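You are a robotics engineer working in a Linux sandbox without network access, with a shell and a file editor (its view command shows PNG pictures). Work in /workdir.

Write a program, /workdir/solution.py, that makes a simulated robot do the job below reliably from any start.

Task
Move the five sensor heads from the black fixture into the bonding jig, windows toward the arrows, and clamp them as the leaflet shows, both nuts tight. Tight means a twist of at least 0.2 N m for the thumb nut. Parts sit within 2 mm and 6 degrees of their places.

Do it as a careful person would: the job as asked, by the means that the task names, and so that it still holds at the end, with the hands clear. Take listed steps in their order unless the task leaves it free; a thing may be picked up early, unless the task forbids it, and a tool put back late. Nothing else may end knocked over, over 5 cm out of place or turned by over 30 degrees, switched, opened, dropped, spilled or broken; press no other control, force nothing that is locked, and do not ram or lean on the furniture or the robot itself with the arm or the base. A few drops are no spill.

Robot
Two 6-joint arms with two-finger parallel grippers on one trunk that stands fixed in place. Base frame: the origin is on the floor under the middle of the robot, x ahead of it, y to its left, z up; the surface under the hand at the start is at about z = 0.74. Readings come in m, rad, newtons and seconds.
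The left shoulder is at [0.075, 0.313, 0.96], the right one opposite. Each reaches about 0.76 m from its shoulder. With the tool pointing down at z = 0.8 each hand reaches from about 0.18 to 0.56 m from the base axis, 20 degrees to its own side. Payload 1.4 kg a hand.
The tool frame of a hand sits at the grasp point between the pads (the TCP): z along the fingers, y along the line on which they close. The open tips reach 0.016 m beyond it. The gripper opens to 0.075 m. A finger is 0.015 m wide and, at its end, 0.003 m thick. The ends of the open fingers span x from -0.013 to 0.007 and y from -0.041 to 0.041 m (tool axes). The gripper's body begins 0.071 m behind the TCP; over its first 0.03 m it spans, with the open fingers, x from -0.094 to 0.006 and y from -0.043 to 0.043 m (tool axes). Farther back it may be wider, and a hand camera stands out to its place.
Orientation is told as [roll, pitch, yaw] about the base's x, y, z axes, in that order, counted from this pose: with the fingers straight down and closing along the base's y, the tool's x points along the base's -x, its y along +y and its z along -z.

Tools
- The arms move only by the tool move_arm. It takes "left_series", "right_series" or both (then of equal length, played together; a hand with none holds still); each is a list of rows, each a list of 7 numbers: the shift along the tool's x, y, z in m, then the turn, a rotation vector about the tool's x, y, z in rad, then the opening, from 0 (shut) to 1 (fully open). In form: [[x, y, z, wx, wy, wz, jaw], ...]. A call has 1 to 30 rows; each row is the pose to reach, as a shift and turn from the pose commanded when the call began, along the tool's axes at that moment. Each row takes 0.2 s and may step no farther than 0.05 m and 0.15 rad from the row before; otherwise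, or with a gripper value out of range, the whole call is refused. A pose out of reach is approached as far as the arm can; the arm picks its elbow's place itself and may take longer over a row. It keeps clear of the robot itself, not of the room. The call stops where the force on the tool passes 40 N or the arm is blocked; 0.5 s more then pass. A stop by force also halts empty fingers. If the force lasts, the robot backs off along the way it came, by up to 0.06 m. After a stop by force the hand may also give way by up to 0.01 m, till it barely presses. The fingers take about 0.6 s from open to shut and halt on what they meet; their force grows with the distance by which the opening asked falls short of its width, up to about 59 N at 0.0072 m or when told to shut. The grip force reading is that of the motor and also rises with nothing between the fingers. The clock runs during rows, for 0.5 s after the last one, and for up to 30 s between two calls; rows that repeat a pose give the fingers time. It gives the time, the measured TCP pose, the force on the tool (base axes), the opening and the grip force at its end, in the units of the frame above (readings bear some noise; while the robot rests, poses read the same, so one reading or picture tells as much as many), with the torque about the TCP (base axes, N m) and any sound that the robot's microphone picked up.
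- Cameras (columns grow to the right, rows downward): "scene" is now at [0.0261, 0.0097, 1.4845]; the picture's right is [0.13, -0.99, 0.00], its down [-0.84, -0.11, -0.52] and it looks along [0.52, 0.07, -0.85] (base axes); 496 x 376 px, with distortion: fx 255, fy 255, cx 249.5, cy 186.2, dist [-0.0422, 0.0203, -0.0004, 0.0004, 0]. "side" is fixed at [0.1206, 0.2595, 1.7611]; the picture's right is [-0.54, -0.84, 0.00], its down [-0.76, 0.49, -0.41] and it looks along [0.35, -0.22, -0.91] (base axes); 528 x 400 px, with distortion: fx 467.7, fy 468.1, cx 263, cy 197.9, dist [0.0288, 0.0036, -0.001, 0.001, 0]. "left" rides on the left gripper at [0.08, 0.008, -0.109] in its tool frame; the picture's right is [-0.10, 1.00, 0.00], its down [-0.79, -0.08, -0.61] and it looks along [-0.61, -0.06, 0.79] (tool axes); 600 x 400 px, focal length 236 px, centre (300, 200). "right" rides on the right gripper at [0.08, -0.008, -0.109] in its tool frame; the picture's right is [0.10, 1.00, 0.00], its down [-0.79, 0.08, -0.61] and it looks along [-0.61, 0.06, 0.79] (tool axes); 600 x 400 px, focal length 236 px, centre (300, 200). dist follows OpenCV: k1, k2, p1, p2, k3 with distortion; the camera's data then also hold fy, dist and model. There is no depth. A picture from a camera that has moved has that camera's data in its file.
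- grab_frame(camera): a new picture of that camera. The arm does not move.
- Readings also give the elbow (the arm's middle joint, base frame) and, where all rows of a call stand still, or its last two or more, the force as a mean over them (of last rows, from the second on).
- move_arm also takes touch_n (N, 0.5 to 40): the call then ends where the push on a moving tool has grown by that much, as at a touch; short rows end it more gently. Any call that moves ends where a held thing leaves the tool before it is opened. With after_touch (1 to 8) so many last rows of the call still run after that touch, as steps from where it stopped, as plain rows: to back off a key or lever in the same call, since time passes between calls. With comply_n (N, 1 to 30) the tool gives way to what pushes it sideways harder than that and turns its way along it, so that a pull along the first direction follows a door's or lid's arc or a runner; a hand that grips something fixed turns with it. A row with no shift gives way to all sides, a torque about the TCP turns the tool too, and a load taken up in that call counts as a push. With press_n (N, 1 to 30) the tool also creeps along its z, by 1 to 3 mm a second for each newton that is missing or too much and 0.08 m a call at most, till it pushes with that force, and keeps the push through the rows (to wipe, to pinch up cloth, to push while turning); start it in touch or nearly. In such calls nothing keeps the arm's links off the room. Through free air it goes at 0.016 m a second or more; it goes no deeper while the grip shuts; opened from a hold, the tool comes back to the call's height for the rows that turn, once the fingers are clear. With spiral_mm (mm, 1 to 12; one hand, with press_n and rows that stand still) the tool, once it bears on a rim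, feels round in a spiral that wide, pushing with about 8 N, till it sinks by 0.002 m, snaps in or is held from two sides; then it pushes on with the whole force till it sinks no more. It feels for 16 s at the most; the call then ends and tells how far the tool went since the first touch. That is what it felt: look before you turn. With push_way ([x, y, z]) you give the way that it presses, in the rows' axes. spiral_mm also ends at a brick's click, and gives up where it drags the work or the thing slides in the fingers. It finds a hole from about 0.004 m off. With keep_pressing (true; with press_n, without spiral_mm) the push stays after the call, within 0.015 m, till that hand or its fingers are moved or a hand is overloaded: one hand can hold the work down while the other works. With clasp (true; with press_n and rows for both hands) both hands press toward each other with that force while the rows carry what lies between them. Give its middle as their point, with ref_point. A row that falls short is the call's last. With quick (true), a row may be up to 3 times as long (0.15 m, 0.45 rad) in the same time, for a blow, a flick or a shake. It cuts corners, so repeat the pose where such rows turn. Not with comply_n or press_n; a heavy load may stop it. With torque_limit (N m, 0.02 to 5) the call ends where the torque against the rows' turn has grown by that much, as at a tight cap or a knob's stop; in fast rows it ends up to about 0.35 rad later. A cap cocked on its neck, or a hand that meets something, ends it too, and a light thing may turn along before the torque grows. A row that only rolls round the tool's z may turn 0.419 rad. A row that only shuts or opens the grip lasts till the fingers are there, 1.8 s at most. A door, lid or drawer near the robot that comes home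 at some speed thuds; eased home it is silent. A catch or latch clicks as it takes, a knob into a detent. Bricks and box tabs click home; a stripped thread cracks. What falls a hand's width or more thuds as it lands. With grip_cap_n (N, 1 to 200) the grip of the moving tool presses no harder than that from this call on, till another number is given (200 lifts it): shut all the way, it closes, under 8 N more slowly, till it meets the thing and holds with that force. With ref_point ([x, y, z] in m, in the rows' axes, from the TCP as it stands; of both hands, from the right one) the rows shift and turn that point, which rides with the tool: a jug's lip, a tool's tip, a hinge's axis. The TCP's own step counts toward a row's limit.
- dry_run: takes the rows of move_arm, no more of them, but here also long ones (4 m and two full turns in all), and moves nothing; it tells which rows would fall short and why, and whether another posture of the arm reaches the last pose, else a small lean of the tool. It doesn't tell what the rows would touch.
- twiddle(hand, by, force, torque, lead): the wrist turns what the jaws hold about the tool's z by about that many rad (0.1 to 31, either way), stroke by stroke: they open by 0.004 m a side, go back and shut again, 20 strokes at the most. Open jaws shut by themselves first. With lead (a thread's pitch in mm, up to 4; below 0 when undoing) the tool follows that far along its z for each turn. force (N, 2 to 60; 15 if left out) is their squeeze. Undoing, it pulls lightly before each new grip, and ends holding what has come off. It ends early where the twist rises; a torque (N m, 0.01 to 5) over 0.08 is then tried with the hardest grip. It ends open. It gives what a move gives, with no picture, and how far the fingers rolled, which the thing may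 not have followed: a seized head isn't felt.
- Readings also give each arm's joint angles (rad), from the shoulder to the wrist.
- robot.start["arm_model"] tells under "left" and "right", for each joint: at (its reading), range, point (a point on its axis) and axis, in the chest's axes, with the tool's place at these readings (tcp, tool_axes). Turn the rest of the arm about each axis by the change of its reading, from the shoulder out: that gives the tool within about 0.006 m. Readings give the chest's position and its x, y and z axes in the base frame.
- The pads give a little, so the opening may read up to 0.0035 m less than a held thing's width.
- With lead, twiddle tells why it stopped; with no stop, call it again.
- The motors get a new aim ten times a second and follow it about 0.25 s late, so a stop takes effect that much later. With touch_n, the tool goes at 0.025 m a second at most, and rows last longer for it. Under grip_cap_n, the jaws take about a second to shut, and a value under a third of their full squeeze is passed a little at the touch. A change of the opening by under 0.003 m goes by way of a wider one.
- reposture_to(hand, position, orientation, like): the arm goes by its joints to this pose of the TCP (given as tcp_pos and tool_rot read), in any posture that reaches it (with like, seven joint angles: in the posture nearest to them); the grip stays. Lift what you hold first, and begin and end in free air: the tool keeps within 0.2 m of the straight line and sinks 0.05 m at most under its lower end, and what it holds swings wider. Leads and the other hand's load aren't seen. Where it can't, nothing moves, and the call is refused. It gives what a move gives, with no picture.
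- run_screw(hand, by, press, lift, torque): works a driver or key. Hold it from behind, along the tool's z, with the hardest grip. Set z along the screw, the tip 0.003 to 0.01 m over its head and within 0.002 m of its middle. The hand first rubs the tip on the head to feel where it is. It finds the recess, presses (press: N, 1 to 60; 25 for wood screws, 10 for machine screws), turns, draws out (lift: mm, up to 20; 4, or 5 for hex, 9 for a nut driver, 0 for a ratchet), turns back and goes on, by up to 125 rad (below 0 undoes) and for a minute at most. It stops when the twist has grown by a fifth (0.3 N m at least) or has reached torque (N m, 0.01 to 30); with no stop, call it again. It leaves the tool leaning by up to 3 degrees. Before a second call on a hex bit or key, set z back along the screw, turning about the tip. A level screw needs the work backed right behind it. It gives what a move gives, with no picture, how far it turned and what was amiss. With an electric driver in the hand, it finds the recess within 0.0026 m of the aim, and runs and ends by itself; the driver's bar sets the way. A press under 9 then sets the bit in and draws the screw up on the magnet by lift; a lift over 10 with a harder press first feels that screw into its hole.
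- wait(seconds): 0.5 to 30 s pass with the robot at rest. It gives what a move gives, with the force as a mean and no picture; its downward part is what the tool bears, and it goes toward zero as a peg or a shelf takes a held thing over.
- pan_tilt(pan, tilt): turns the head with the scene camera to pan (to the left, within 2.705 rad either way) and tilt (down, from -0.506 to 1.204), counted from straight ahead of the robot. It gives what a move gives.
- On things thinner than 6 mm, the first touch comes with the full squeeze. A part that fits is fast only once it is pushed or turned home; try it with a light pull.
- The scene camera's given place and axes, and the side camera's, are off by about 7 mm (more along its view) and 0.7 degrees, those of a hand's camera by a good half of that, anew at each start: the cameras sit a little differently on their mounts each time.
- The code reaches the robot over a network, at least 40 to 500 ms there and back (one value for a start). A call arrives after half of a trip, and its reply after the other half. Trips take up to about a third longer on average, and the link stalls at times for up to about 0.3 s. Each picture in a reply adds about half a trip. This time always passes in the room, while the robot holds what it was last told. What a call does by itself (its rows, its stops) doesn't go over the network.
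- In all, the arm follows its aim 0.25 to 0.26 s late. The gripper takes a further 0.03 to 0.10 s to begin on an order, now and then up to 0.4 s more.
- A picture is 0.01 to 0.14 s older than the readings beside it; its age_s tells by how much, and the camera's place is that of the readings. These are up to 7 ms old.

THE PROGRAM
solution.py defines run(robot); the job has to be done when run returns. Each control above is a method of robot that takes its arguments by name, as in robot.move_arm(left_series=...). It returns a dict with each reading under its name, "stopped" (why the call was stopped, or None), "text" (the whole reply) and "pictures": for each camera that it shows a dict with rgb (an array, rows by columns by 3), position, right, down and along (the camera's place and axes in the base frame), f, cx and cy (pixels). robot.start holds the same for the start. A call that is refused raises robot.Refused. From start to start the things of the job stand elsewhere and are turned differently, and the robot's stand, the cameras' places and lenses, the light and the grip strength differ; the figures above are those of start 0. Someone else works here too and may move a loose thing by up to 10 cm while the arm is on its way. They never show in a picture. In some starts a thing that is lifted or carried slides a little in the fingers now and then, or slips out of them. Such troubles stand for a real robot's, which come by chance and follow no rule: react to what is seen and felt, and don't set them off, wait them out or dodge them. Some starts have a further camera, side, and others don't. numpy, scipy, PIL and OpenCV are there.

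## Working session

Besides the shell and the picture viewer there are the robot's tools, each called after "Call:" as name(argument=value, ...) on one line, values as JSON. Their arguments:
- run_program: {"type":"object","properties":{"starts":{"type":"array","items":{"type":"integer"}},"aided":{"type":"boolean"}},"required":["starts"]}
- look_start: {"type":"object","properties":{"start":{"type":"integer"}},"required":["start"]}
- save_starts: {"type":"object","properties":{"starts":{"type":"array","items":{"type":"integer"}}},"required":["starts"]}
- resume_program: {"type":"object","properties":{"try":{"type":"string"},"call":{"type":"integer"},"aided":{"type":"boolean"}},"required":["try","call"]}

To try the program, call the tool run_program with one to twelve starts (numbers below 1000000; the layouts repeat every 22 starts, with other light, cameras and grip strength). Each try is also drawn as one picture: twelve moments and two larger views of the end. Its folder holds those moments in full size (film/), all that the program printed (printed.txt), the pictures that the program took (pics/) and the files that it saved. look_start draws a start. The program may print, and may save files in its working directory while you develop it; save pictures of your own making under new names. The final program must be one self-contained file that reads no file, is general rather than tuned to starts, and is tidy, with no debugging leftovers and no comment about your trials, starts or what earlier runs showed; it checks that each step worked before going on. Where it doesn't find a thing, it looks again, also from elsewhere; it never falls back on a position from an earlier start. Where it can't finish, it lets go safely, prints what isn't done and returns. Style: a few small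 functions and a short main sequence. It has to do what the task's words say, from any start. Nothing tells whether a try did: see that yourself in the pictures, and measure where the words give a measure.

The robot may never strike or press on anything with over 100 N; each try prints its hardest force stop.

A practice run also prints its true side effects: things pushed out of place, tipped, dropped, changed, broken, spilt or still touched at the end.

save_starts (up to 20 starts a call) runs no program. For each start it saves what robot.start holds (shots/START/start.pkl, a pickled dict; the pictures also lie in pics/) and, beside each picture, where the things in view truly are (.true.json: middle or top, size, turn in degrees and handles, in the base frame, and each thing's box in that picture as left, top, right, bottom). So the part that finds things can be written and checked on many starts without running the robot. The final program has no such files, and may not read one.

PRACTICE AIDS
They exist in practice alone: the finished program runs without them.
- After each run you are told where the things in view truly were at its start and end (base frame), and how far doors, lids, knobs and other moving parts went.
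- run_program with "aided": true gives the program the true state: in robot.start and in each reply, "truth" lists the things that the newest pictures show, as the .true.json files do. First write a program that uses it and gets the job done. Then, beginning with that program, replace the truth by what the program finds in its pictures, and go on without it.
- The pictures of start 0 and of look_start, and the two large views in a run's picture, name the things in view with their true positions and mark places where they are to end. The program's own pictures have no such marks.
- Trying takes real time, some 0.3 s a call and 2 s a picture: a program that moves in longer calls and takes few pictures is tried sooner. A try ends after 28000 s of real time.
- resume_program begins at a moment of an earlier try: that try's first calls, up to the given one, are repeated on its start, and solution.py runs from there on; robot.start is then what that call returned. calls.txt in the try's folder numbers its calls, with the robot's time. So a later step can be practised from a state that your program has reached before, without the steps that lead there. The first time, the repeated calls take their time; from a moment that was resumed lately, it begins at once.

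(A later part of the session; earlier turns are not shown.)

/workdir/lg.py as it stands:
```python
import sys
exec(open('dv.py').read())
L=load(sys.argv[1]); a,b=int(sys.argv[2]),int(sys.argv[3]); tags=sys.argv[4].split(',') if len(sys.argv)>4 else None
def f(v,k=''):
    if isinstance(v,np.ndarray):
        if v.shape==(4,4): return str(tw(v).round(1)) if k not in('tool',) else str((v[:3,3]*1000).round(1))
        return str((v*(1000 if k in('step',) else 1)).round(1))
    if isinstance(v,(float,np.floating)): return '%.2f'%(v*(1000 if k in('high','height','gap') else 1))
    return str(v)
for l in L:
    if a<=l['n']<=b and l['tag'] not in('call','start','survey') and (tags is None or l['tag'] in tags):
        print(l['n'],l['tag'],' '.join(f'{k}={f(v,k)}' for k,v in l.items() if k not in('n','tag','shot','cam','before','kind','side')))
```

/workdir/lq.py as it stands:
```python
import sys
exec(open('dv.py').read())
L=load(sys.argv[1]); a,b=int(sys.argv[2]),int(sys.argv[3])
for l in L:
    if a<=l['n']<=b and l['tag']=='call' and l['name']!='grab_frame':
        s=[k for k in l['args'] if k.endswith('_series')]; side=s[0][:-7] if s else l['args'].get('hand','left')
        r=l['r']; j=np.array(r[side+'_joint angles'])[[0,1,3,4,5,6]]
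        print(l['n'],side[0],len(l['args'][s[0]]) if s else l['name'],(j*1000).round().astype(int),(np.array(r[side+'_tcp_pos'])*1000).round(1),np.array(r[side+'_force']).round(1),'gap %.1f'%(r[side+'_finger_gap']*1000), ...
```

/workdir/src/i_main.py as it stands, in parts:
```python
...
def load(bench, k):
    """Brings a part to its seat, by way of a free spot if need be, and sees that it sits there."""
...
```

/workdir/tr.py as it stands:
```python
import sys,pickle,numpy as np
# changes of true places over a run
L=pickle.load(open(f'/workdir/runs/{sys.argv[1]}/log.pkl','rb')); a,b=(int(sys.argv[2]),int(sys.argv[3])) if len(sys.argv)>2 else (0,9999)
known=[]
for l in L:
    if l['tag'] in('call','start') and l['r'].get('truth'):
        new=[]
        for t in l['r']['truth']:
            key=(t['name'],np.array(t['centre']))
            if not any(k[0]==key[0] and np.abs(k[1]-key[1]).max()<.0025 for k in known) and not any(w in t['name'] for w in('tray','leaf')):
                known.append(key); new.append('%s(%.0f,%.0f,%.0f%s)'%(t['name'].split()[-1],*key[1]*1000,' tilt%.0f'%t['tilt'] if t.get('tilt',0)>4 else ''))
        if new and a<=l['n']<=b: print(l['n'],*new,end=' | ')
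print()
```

View /workdir/tmp/a.png

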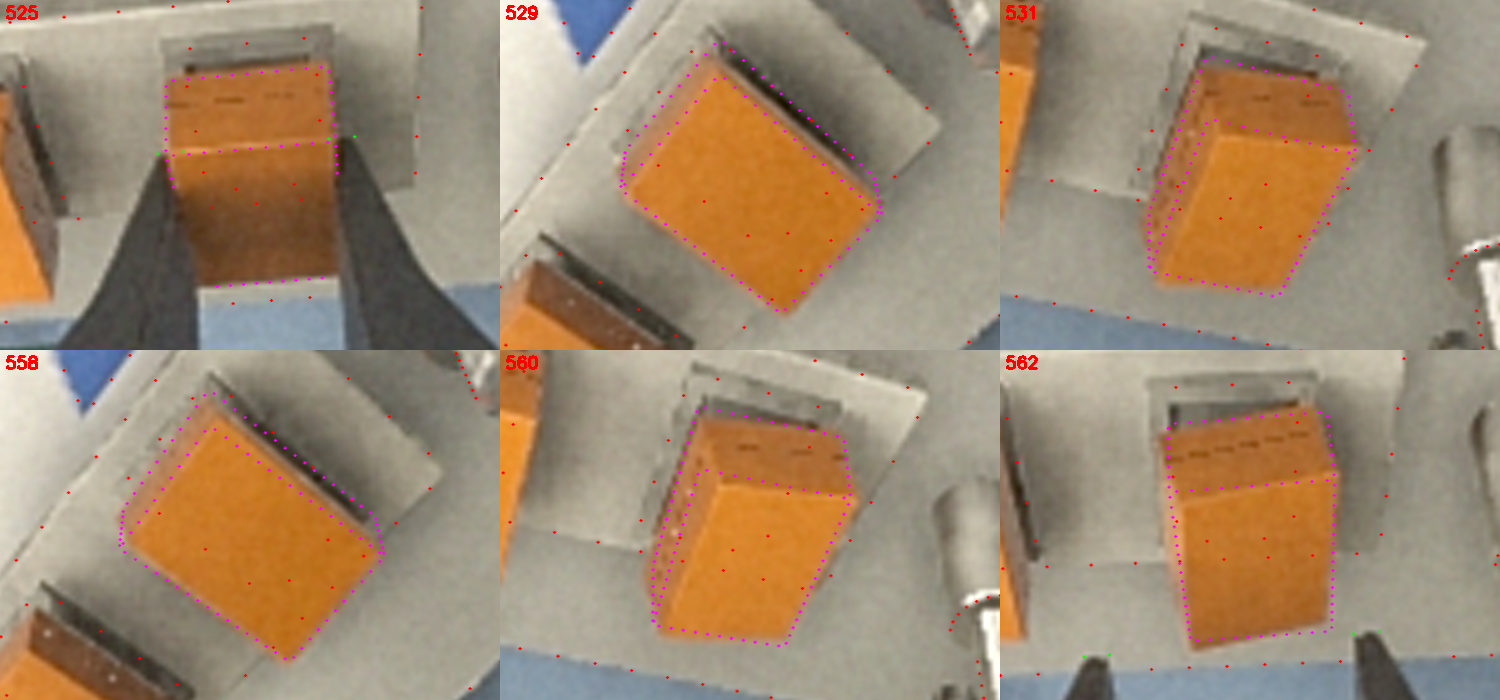

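```bash
cd /workdir; cat > tt.py <<'E'
import pickle,sys,numpy as np
# true places near a point: RUN a b x y [radius]
L=pickle.load(open(f'/workdir/runs/{sys.argv[1]}/log.pkl','rb')); a,b=int(sys.argv[2]),int(sys.argv[3]); c=np.array([float(x) for x in sys.argv[4:6]])/1000; r=float(sys.argv[6])/1000 if len(sys.argv)>6 else .02; old=None
for l in L:
    if l['tag']=='call' and a<=l['n']<=b and l['r'].get('truth'):
        s=' '.join('%s(%.0f,%.0f,%.0f t%s y%.0f)'%(t['name'].split()[-1],*np.array(t['centre'])*1000,t.get('tilt'),t['yaw']) for t in l['r']['truth'] if np.hypot(*(t['centre'][:2]-c))<r)
        if s!=old: print(l['n'],s)
        old=s
E
python3 lg.py 030_start40 330 460 plan,gauge,contact,seated,locate,skip,trouble | cut -c1-130; python3 tt.py 030_start40 330 430 500 -20 40; python3 lq.py 030_start40 340 346
```

```text
330 gauge high=-0.09 miss=[ 0.7 -0.5 -0.   0.4  0.1  0.1]
341 contact high=-1.33 miss=[ 0.6  0.3 -1.3 -0.3 -0.3 -0.1] aim=(0, 0)
345 locate T=[  0.6 -34.    9.8  -0.    0.    5.9] share=0.59
347 locate T=[  0.3 -33.9   9.8  -0.    0.    5. ] share=0.47
347 locate T=[  0.3 -34.    9.8  -0.    0.    4.9] share=0.48
347 trouble why=the pressure pad is not to be seen on the jig
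352 locate T=[-0.1  0.6  3.9  0.   0.  -0.6] share=0.85
354 locate T=[-0.2  0.4  3.9  0.   0.   1.4] share=0.82
354 seated what=sensor head miss=[ 0.   0.4 -0.2] turn=1.36
356 locate T=[ 0.1 36.2  3.3  0.   0.   0.2] share=0.76
358 locate T=[ 0.3 36.3  3.3  0.   0.   2.1] share=0.80
358 seated what=sensor head miss=[-0.   0.3 -0.3] turn=2.15
361 locate T=[-0.  72.4  3.6  0.   0.  -0.7] share=0.76
364 locate T=[-0.1 72.   3.6  0.   0.  -2.7] share=0.78
364 seated what=sensor head miss=[ 0.2  0.1 -0.7] turn=-2.71
369 locate T=[  0.3 -72.1   9.4   0.    0.   -0.1] share=0.96
371 locate T=[  0.5 -72.1   9.4   0.    0.    0.1] share=0.84
371 seated what=pressure pad miss=[ 0.4 -0.1 -0.5] turn=0.08
377 locate T=[  0.6 -33.5   9.8  -0.    0.    7.4] share=0.62
379 locate T=[  0.3 -34.    9.8  -0.    0.    5. ] share=0.49
379 locate T=[  0.3 -32.8   9.8  -0.    0.   11.4] share=0.45
379 skip why=the pressure pad is not to be seen on the jig
381 locate T=[-137.8 -309.   -12.    -0.    -0.   152.8] share=0.90
381 plan what=pressure pad at=[-137.8 -309.   -12.    -0.    -0.   152.8] arm=right grip=y0 l20 r0 a0 to=[  0.  -36.    9.8   0.  
383 locate T=[-137.2 -310.1  -12.5    0.    -0.   -28.1] share=0.96
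385 locate T=[-137.6 -311.   -12.1   -0.     0.   -29. ] share=1.00
388 locate T=[-137.2 -310.5  -13.    -0.     0.   -27.6] share=0.91
397 gauge high=-1.47 miss=[-0.  -0.2 -1.3 -1.1 -0.8 -0.2]
418 contact high=10.15 miss=[ 1.9  1.3 10.1  0.8  0.4 -0.1] aim=(0, 0)
422 contact high=10.18 miss=[ 2.3  1.7 10.2  0.8  0.3 -0.1] aim=(0, 0)
423 trouble why=the pressure pad does not go into its seat
430 locate T=[  1.6 -32.3   3.2  -0.    0.   -0. ] share=0.28
430 locate T=[-11.8 -34.7   3.2   0.   -0.  -87.3] share=0.39
430 trouble why=the sensor head is not to be seen on the jig
435 locate T=[ 0.   0.3  3.7  0.   0.  -1.3] share=0.84
437 locate T=[0.1 0.4 3.6 0.  0.  1.6] share=0.85
437 seated what=sensor head miss=[ 0.   0.4 -0.1] turn=1.56
439 locate T=[ 0.  36.3  3.6  0.   0.  -0.1] share=0.79
441 locate T=[-0.1 36.   3.6  0.   0.  -2.6] share=0.83
441 seated what=sensor head miss=[ 0.2  0.  -0.6] turn=-2.57
444 locate T=[-0.  72.1  3.2  0.   0.  -0.1] share=0.81
447 locate T=[ 0.5 72.3  3.2  0.   0.   1.1] share=0.84
447 seated what=sensor head miss=[-0.1  0.3 -0.1] turn=1.07
452 locate T=[  0.3 -72.1   9.3  -0.    0.   -0. ] share=1.00
454 locate T=[  0.5 -72.    9.3   0.    0.   -0.2] share=0.86
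454 seated what=pressure pad miss=[ 0.3 -0.1 -0.4] turn=-0.19
460 locate T=[  1.7 -37.9   3.2   0.    0.    0.8] share=0.22
460 locate T=[-11.7 -34.5   3.2   0.    0.  -87. ] share=0.42
460 skip why=the sensor head is not to be seen on the jig
460 trouble why=the sensor head is not to be seen on the jig
330 head(500,0,761 t0 y0) head(500,-36,761 t0 y0)
331 pad(466,-35,765 t1 y-179) head(500,0,761 t0 y0) head(500,-36,761 t0 y0)
332 pad(505,-31,780 t1 y-180) head(500,0,761 t0 y0) head(500,-36,761 t0 y0)
334 pad(502,-34,779 t0 y-179) head(500,0,761 t0 y0) head(500,-36,761 t0 y0)
335 pad(500,-35,779 t0 y-180) head(500,0,761 t0 y0) head(500,-36,761 t0 y0)
337 pad(502,-34,779 t0 y-180) head(500,0,761 t0 y0) head(500,-36,761 t0 y0)
338 pad(501,-34,779 t0 y-180) head(500,0,761 t0 y0) head(500,-36,761 t0 y0)
340 pad(500,-36,767 t1 y-180) head(500,0,761 t0 y0) head(500,-36,761 t1 y0)
342 pad(500,-34,769 t13 y-180) head(500,0,761 t0 y0) head(500,-36,761 t0 y0)
391 pad(500,-34,769 t13 y-180) head(500,0,761 t0 y0) head(500,-36,761 t0 y0) pad(466,-28,772 t1 y-179)
393 pad(500,-34,769 t13 y-180) head(500,0,761 t0 y0) head(500,-36,761 t0 y0) pad(466,-32,771 t1 y180)
394 pad(500,-34,769 t13 y-180) head(500,0,761 t0 y0) head(500,-36,761 t0 y0) pad(467,-33,772 t1 y180)
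396 pad(500,-34,769 t13 y-180) head(500,0,761 t0 y0) head(500,-36,761 t0 y0)
398 pad(500,-34,769 t13 y-180) head(500,0,761 t0 y0) head(500,-36,761 t0 y0) pad(465,-34,766 t1 y180)
399 pad(500,-36,767 t1 y180) head(500,0,761 t0 y0) head(500,-36,761 t0 y0) pad(507,-35,778 t1 y179)
401 pad(500,-36,767 t1 y-180) head(500,0,761 t0 y0) head(500,-36,761 t0 y0) pad(506,-34,778 t1 y180)
404 pad(500,-36,767 t1 y-180) head(500,0,761 t0 y0) head(500,-36,761 t0 y0) pad(504,-34,778 t1 y180)
405 pad(500,-36,767 t1 y-180) head(500,0,761 t0 y0) head(500,-36,761 t1 y0) pad(504,-33,778 t1 y180)
407 pad(500,-36,767 t1 y-180) head(500,0,761 t0 y0) head(500,-36,761 t0 y0) pad(503,-34,778 t1 y180)
409 pad(500,-36,767 t1 y-180) head(500,0,761 t0 y0) head(500,-36,761 t0 y0) pad(503,-33,779 t1 y180)
411 pad(500,-36,767 t1 y-180) head(500,0,761 t0 y0) head(500,-36,761 t0 y0) pad(502,-35,778 t1 y180)
414 pad(500,-36,768 t1 y-180) head(500,0,761 t0 y0) head(500,-36,761 t0 y0) pad(502,-35,779 t1 y180)
415 pad(500,-36,767 t0 y-180) head(500,0,761 t0 y0) head(500,-36,761 t0 y0) pad(502,-35,779 t1 y180)
417 pad(501,-36,767 t1 y-180) head(500,0,761 t0 y0) head(500,-36,761 t0 y0) pad(502,-34,778 t1 y180)
419 pad(501,-36,767 t1 y-180) head(500,0,761 t0 y0) head(500,-36,761 t0 y0) pad(503,-34,778 t1 y180)
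420 pad(501,-36,768 t1 y-180) head(500,0,761 t0 y0) head(500,-36,761 t0 y0) pad(503,-34,779 t1 y180)
421 pad(501,-36,767 t1 y-180) head(500,0,761 t0 y0) head(500,-36,761 t0 y0) pad(503,-34,778 t1 y180)
423 pad(500,-36,767 t0 y-180) head(500,0,761 t0 y0) head(500,-36,761 t0 y0) pad(503,-34,779 t1 y180)
424 pad(500,-36,767 t0 y-180) head(500,0,761 t0 y0) head(500,-36,761 t0 y0)
340 r 8 [ 564  937 1250  621 1738  560] [495.  -30.9 783.4] [-2.1 -1.6  3.3] gap 17.2 
342 r 8 [ 564  934 1248  623 1738  560] [495.5 -30.3 784.8] [-0.5 -0.6 -0.2] gap 30.2 
343 r 7 [ 564  899 1246  625 1738  560] [500.8 -27.3 802.9] [ 4.3  2.8 -1.3] gap 30.2 
344 r 12 [ 520 1093  768 1049 1669  529] [512.1 -34.3 824.4] [0.2 0.4 1.3] gap 74.7 
346 r 20 [ 532  927 1141  698 1339 -529] [506.7 -17.6 816.4] [0.6 0.9 1.8] gap 74.7 
```

```bash
cd /workdir; python3 lg.py 030_start30 36 76 plan,held,depth,shut,trouble | cut -c1-150; python3 tr.py 030_start30 36 76;  python3 lg.py 030_start30 495 505 | cut -c1-150; python3 lg.py 030_start30 575 615 plan,skip,seated,trouble| cut -c1-150;  python3 tr.py 030_start30 495 1215; python3 lq.py 030_start30 896 902
```

```text
45 plan what=clamp bar at=[ 81.9 133.4 -12.   -0.   -0.   87.2] arm=left grip=y0 l30 r16 a-18 to=[-190.   40.  -12.    0.    0.  -70.] cost=11.06
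58 depth high=1.38 miss=[ 0.5 -1.   1.   0.4  0.1 -0.1]
59 shut gap=17.60 force=43.60
59 held miss=[ 0.9 -1.1  1.1  0.4  0.1 -0.1] fixed=False
62 trouble why=the left arm stopped: stopped in row 13 (left hand): the held thing left the tool; the com
60 bar(635,133,750 tilt6) | 61 bar(639,133,758 tilt10) | 62 bar(620,102,745) | 
500 look tool=[  87.9 -131.6   99. ] gap=74.60 fixed=False share=0.95 count=52
500 locate T=[ 157.5 -120.4  -12.1    0.     0.  -179.4] share=1.00
500 plan what=pressure pad at=[ 156.9 -119.   -12.     0.     0.  -179.4] arm=right grip=y0 l45 r8 a0 to=[-130.    0.  -12.    0.    0.    0.] cost=7.
502 look tool=[ 154.6 -117.8   19.4] gap=27.80 fixed=False share=0.00 count=0
502 locate T=[ 156.9 -119.2  -12.     0.    -0.     1. ] share=0.03
502 trouble why=the pressure pad is not where it was
579 skip why=no hand can take the pressure pad where it lies
581 skip why=the pressure pad is not where it was
583 skip why=the pressure pad is not where it was
583 trouble why=the pressure pad is not where it was
590 seated what=sensor head miss=[ 0.5 -0.3 -0.8] turn=-1.63
597 seated what=pressure pad miss=[ 0.2  0.3 -0.2] turn=-0.01
601 seated what=pressure pad miss=[ 0.2 -0.  -0. ] turn=0.36
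605 seated what=pressure pad miss=[-0.1  0.  -0. ] turn=-0.74
612 seated what=pressure pad miss=[0.3 0.6 1.2] turn=0.21
612 trouble why=MISPLACED 8 [0.34 0.59 1.19] 0
501 pad(713,-63,745) | 544 pad(380,-406,756) | 545 pad(382,-407,759) | 546 pad(531,-138,827) | 547 pad(516,40,768) | 552 pad(513,37,758) | 555 pad(554,37,772) | 557 pad(556,39,782) | 558 pad(551,39,780) | 563 pad(550,36,767) | 628 pad(554,34,781) | 629 pad(521,33,768) | 634 pad(517,36,758) | 637 pad(550,34,771) | 639 pad(553,32,778) | 640 pad(552,35,778) | 946 head(555,71,778) | 949 head(552,76,777) | 954 head(548,77,763) | 
896 r 12 [-1089   161  1730  1211  1557  -173] [ 185.1 -550.9  958.8] [ 1.8 -3.4  1.5] gap 74.9 
897 l 14 [-192  740 1159 1096 1473 -309] [495.2 381.3 888.8] [-8.1 -2.3 -2.4] gap 74.6 
898 l 14 [ 394 1066  838  995 1365 -482] [537.2  86.6 820.7] [-2.   1.2  1.4] gap 74.6 
900 l 19 [ 440 1140  749  965 1751  539] [555.2  74.9 808.2] [ 1.3 -0.8  2.6] gap 74.6 stopped in row 18 (left hand): the force on the tool passed its limit 
901 l 15 [-374  689 1187 1143 1580  218] [459.9 448.2 903.7] [5.1 3.5 0.4] gap 74.6 
902 l 15 [-1021   360  1478  1370  1546   -16] [222.6 558.6 963.7] [2.9 4.5 2.2] gap 74.6 
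```

```bash
cd /workdir; for x in "31 90 101" "34 154 165" "36 114 124" "37 66 88" "43 195 212" "43 338 351" "43 382 405"; do set -- $x; echo == $1; python3 lg.py 030_start$1 $2 $3 plan,depth,shut,trouble | cut -c1-120; python3 tr.py 030_start$1 $2 $3; done; python3 - <<'E'
import pickle,glob,numpy as np,collections
d=collections.defaultdict(list)
for f in glob.glob('/workdir/runs/030*/log.pkl'):
    for l in pickle.load(open(f,'rb')):
        if l['tag']=='plan': w=l['what']+l['grip'].split()[0].replace('y180','y0').replace('y270','y90')
        if l['tag']=='shut': d[w].append(round(l['gap']*1000,1))
for k,v in d.items(): print(k,len(v),np.percentile(v,[0,3,10,50,90,100]))
E
```

```text
== 31
90 plan what=sensor head at=[ 20.1 246.7  22.2   0.   -0.  -89.7] arm=left grip=y0 l20 r0 a0 to=[  0.  -36.    3.8   0. 
99 depth high=-2.28 miss=[-1.8  0.7 -1.8 -0.  -1.6  0.8]
100 shut gap=19.30 force=49.60
100 trouble why=the fingers did not shut on the sensor head

== 34
154 plan what=sensor head at=[ 19.7 285.7  22.2   0.    0.  -89.5] arm=left grip=y0 l20 r0 a0 to=[0.  0.  3.8 0.  0.  0.
163 depth high=-1.99 miss=[-1.6  0.1 -1.6 -0.4 -0.4  1.3]
164 shut gap=19.50 force=59.50
164 trouble why=the fingers did not shut on the sensor head

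== 36
114 plan what=sensor head at=[ 19.7 246.5  22.2  -0.    0.  -90.1] arm=left grip=y0 l20 r0 a0 to=[  0.  -36.    3.8   0.
122 depth high=-2.40 miss=[-0.2  1.4 -2.5 -0.3 -0.6  0.7]
123 shut gap=19.50 force=58.40
123 trouble why=the fingers did not shut on the sensor head

== 37
66 plan what=sensor head at=[ 19.7 207.4  22.2   0.   -0.  -88.9] arm=left grip=y0 l30 r0 a0 to=[  0.  -72.    3.8   0. 
76 depth high=-2.77 miss=[-1.3  0.1 -2.4 -0.6 -0.6  0. ]
86 depth high=-2.30 miss=[-1.5  0.7 -1.8 -0.6 -0.5  0.9]
87 shut gap=19.50 force=51.90
87 trouble why=the fingers did not shut on the sensor head

== 43
195 plan what=sensor head at=[ 21.7 325.8  22.1   0.    0.  -89.7] arm=left grip=y0 l20 r0 a0 to=[ 0.  36.   3.8  0.   0
203 depth high=-2.17 miss=[-0.3 -0.4 -2.2 -0.7 -0.1 -0.9]
204 shut gap=19.40 force=49.40
204 trouble why=the fingers did not shut on the sensor head
209 trouble why=the right arm stopped: stopped in row 14 (right hand): the force on the tool passed its li

== 43
338 plan what=sensor head at=[ 20.7 366.2  22.1   0.    0.  -89.9] arm=left grip=y0 l15 r0 a0 to=[ 0.  72.   3.8  0.   0
349 depth high=-2.43 miss=[-0.4 -0.2 -2.4 -1.  -0.4 -1.5]
350 shut gap=19.40 force=50.20
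350 trouble why=the fingers did not shut on the sensor head

== 43
382 plan what=sensor head at=[ 20.7 366.2  22.1   0.    0.  -90.2] arm=left grip=y0 l15 r0 a0 to=[ 0.  72.   3.8  0.   0
392 depth high=-2.95 miss=[-0.8  0.3 -2.9 -0.8 -0.1  0.5]
403 depth high=-1.72 miss=[ 0.3  0.9 -1.9 -0.9  0.2  0.5]
404 shut gap=19.40 force=50.10
404 trouble why=the fingers did not shut on the sensor head

clamp bary0 22 [17.   17.   17.1  17.25 17.59 17.9 ]
sensor heady0 77 [11.8 11.8 11.8 12.  12.3 19.5]
pressure pady0 67 [17.  17.  17.  17.2 17.3 17.6]
sensor heady90 2 [19.8   19.815 19.85  20.05  20.25  20.3  ]
thumb nuty0 25 [23.1   23.172 23.34  23.7   23.8   23.9  ]
pressure pady90 5 [25.    25.024 25.08  25.3   25.52  25.6  ]
```

```bash
cd /workdir; ls; ls src; wc -l src/* solution.py; cat mk.py; cat harness.py 2>/dev/null || cat src/harness.py
```

```text
an.py
cal1.py
cal2.py
cal3.py
dv.py
harness.py
lg.py
lib0.py
lp.py
lq.py
mk.py
mont.py
p1.py
p2.py
p3.py
pics
probes_b1.py
probes_fetch.py
probes_n1.py
probes_n2.py
probes_n3.py
probes_n4.py
probes_p4.py
probes_p5.py
probes_p6.py
probes_p7.py
probes_p8.py
probes_p9.py
probes_s1.py
probes_s2.py
probes_setup.py
runs
shots
solution.py
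src
stack.py
start0
tmp
tr.py
trk.py
tt.py
vis0.py
a_geom.py
b_vision.py
c_arm.py
d_cal.py
e_survey.py
f_plan.py
g_bench.py
h_handle.py
i_main.py
    66 src/a_geom.py
   239 src/b_vision.py
   277 src/c_arm.py
    44 src/d_cal.py
   128 src/e_survey.py
   119 src/f_plan.py
    69 src/g_bench.py
   292 src/h_handle.py
   132 src/i_main.py
  1432 solution.py
  2798 total
import sys,glob
body=''.join(open(f).read().rstrip('\n')+'\n\n\n' for f in sorted(glob.glob('/workdir/src/*.py'))).rstrip('\n')+'\n'
for f in sys.argv[1:]:
    if ':' in f: a,b=f.split(':'); body+=f'\nRESUME=({a!r},{b})\n'
    else: body+='\n\n'+open(f).read()
open('/workdir/solution.py','w').write(body); compile(body,'s','exec'); print(len(body.splitlines()),'lines')
# ======== development harness
import pickle, time as _time, traceback
np.set_printoptions(precision=2, suppress=True, linewidth=200)
LOG=[]
RESUME=globals().get('RESUME')
def note(tag,**k):
    if tag=='mark': return mark(k['bench'])
    if tag=='trouble': print('T',Spy.n,k['why'][:70])
    if tag=='plan':
        m,t=k['move'],k['thing']; g=m.grip
        k=dict(what=t.kind.name,at=t.pose,arm=m.arm.side,grip='y%.0f l%.0f r%.0f a%.0f'%(g.yaw/DEG,g.lean/DEG,g.roll/DEG,g.along*1000),to=m.target,cost=m.cost)
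    LOG.append(dict(tag=tag,n=Spy.n,**k))
def tw(T): return twist(T)/spread(1,1)
class _P(pickle.Pickler):
    def persistent_id(s,o):
        if isinstance(o,Kind): return 'kind:'+o.name
        if isinstance(o,Spy): return 'robot:'
        if isinstance(o,type) and globals().get(o.__name__) is o and o.__name__ not in ('Rotation','ConvexHull'): return 'class:'+o.__name__
def mark(*state):
    with open(f'state_{Spy.n}.pkl','wb') as f: _P(f).dump(state)
def restore(robot):
    class U(pickle.Unpickler):
        def persistent_load(s,p):
            a,b=p.split(':')
            return robot if a=='robot' else globals()[b] if a=='class' else {k.name:k for k in (HEAD,PAD,BAR,NUT)}[b]
    Spy.n=RESUME[1]
    return U(open(f'/workdir/runs/{RESUME[0]}/state_{RESUME[1]}.pkl','rb')).load()
if RESUME:
    def _init(s,robot): s.__dict__.update(restore(robot)[0].__dict__)
    Bench.__init__=_init
    bring_forward=lambda bench: None
class Spy:
    n=0
    def __init__(s,r): s.r=r; s.start=r.start; s.Refused=r.Refused; s.last=r.start; s.truth=r.start.get('truth'); LOG.append(dict(tag='start',n=0,r=r.start))
    def __getattr__(s,name):
        def f(**k):
            r=getattr(s.r,name)(**k); Spy.n+=1
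            if 'time' in r: s.last=r
            if r.get('truth'): s.truth=r['truth']
            keep={a:b for a,b in r.items()}
            if r.get('pictures'): keep['pictures']={c:{**p,'rgb':cv2.imencode('.png',p['rgb'])[1]} for c,p in r['pictures'].items()}
            LOG.append(dict(tag='call',n=Spy.n,name=name,args=k,r=keep))
            return r
        return f
_run=run
def run(robot):
    try: _run(Spy(robot))
    except Exception: print(traceback.format_exc()[-700:])
    finally: pickle.dump(LOG,open('log.pkl','wb'))
```

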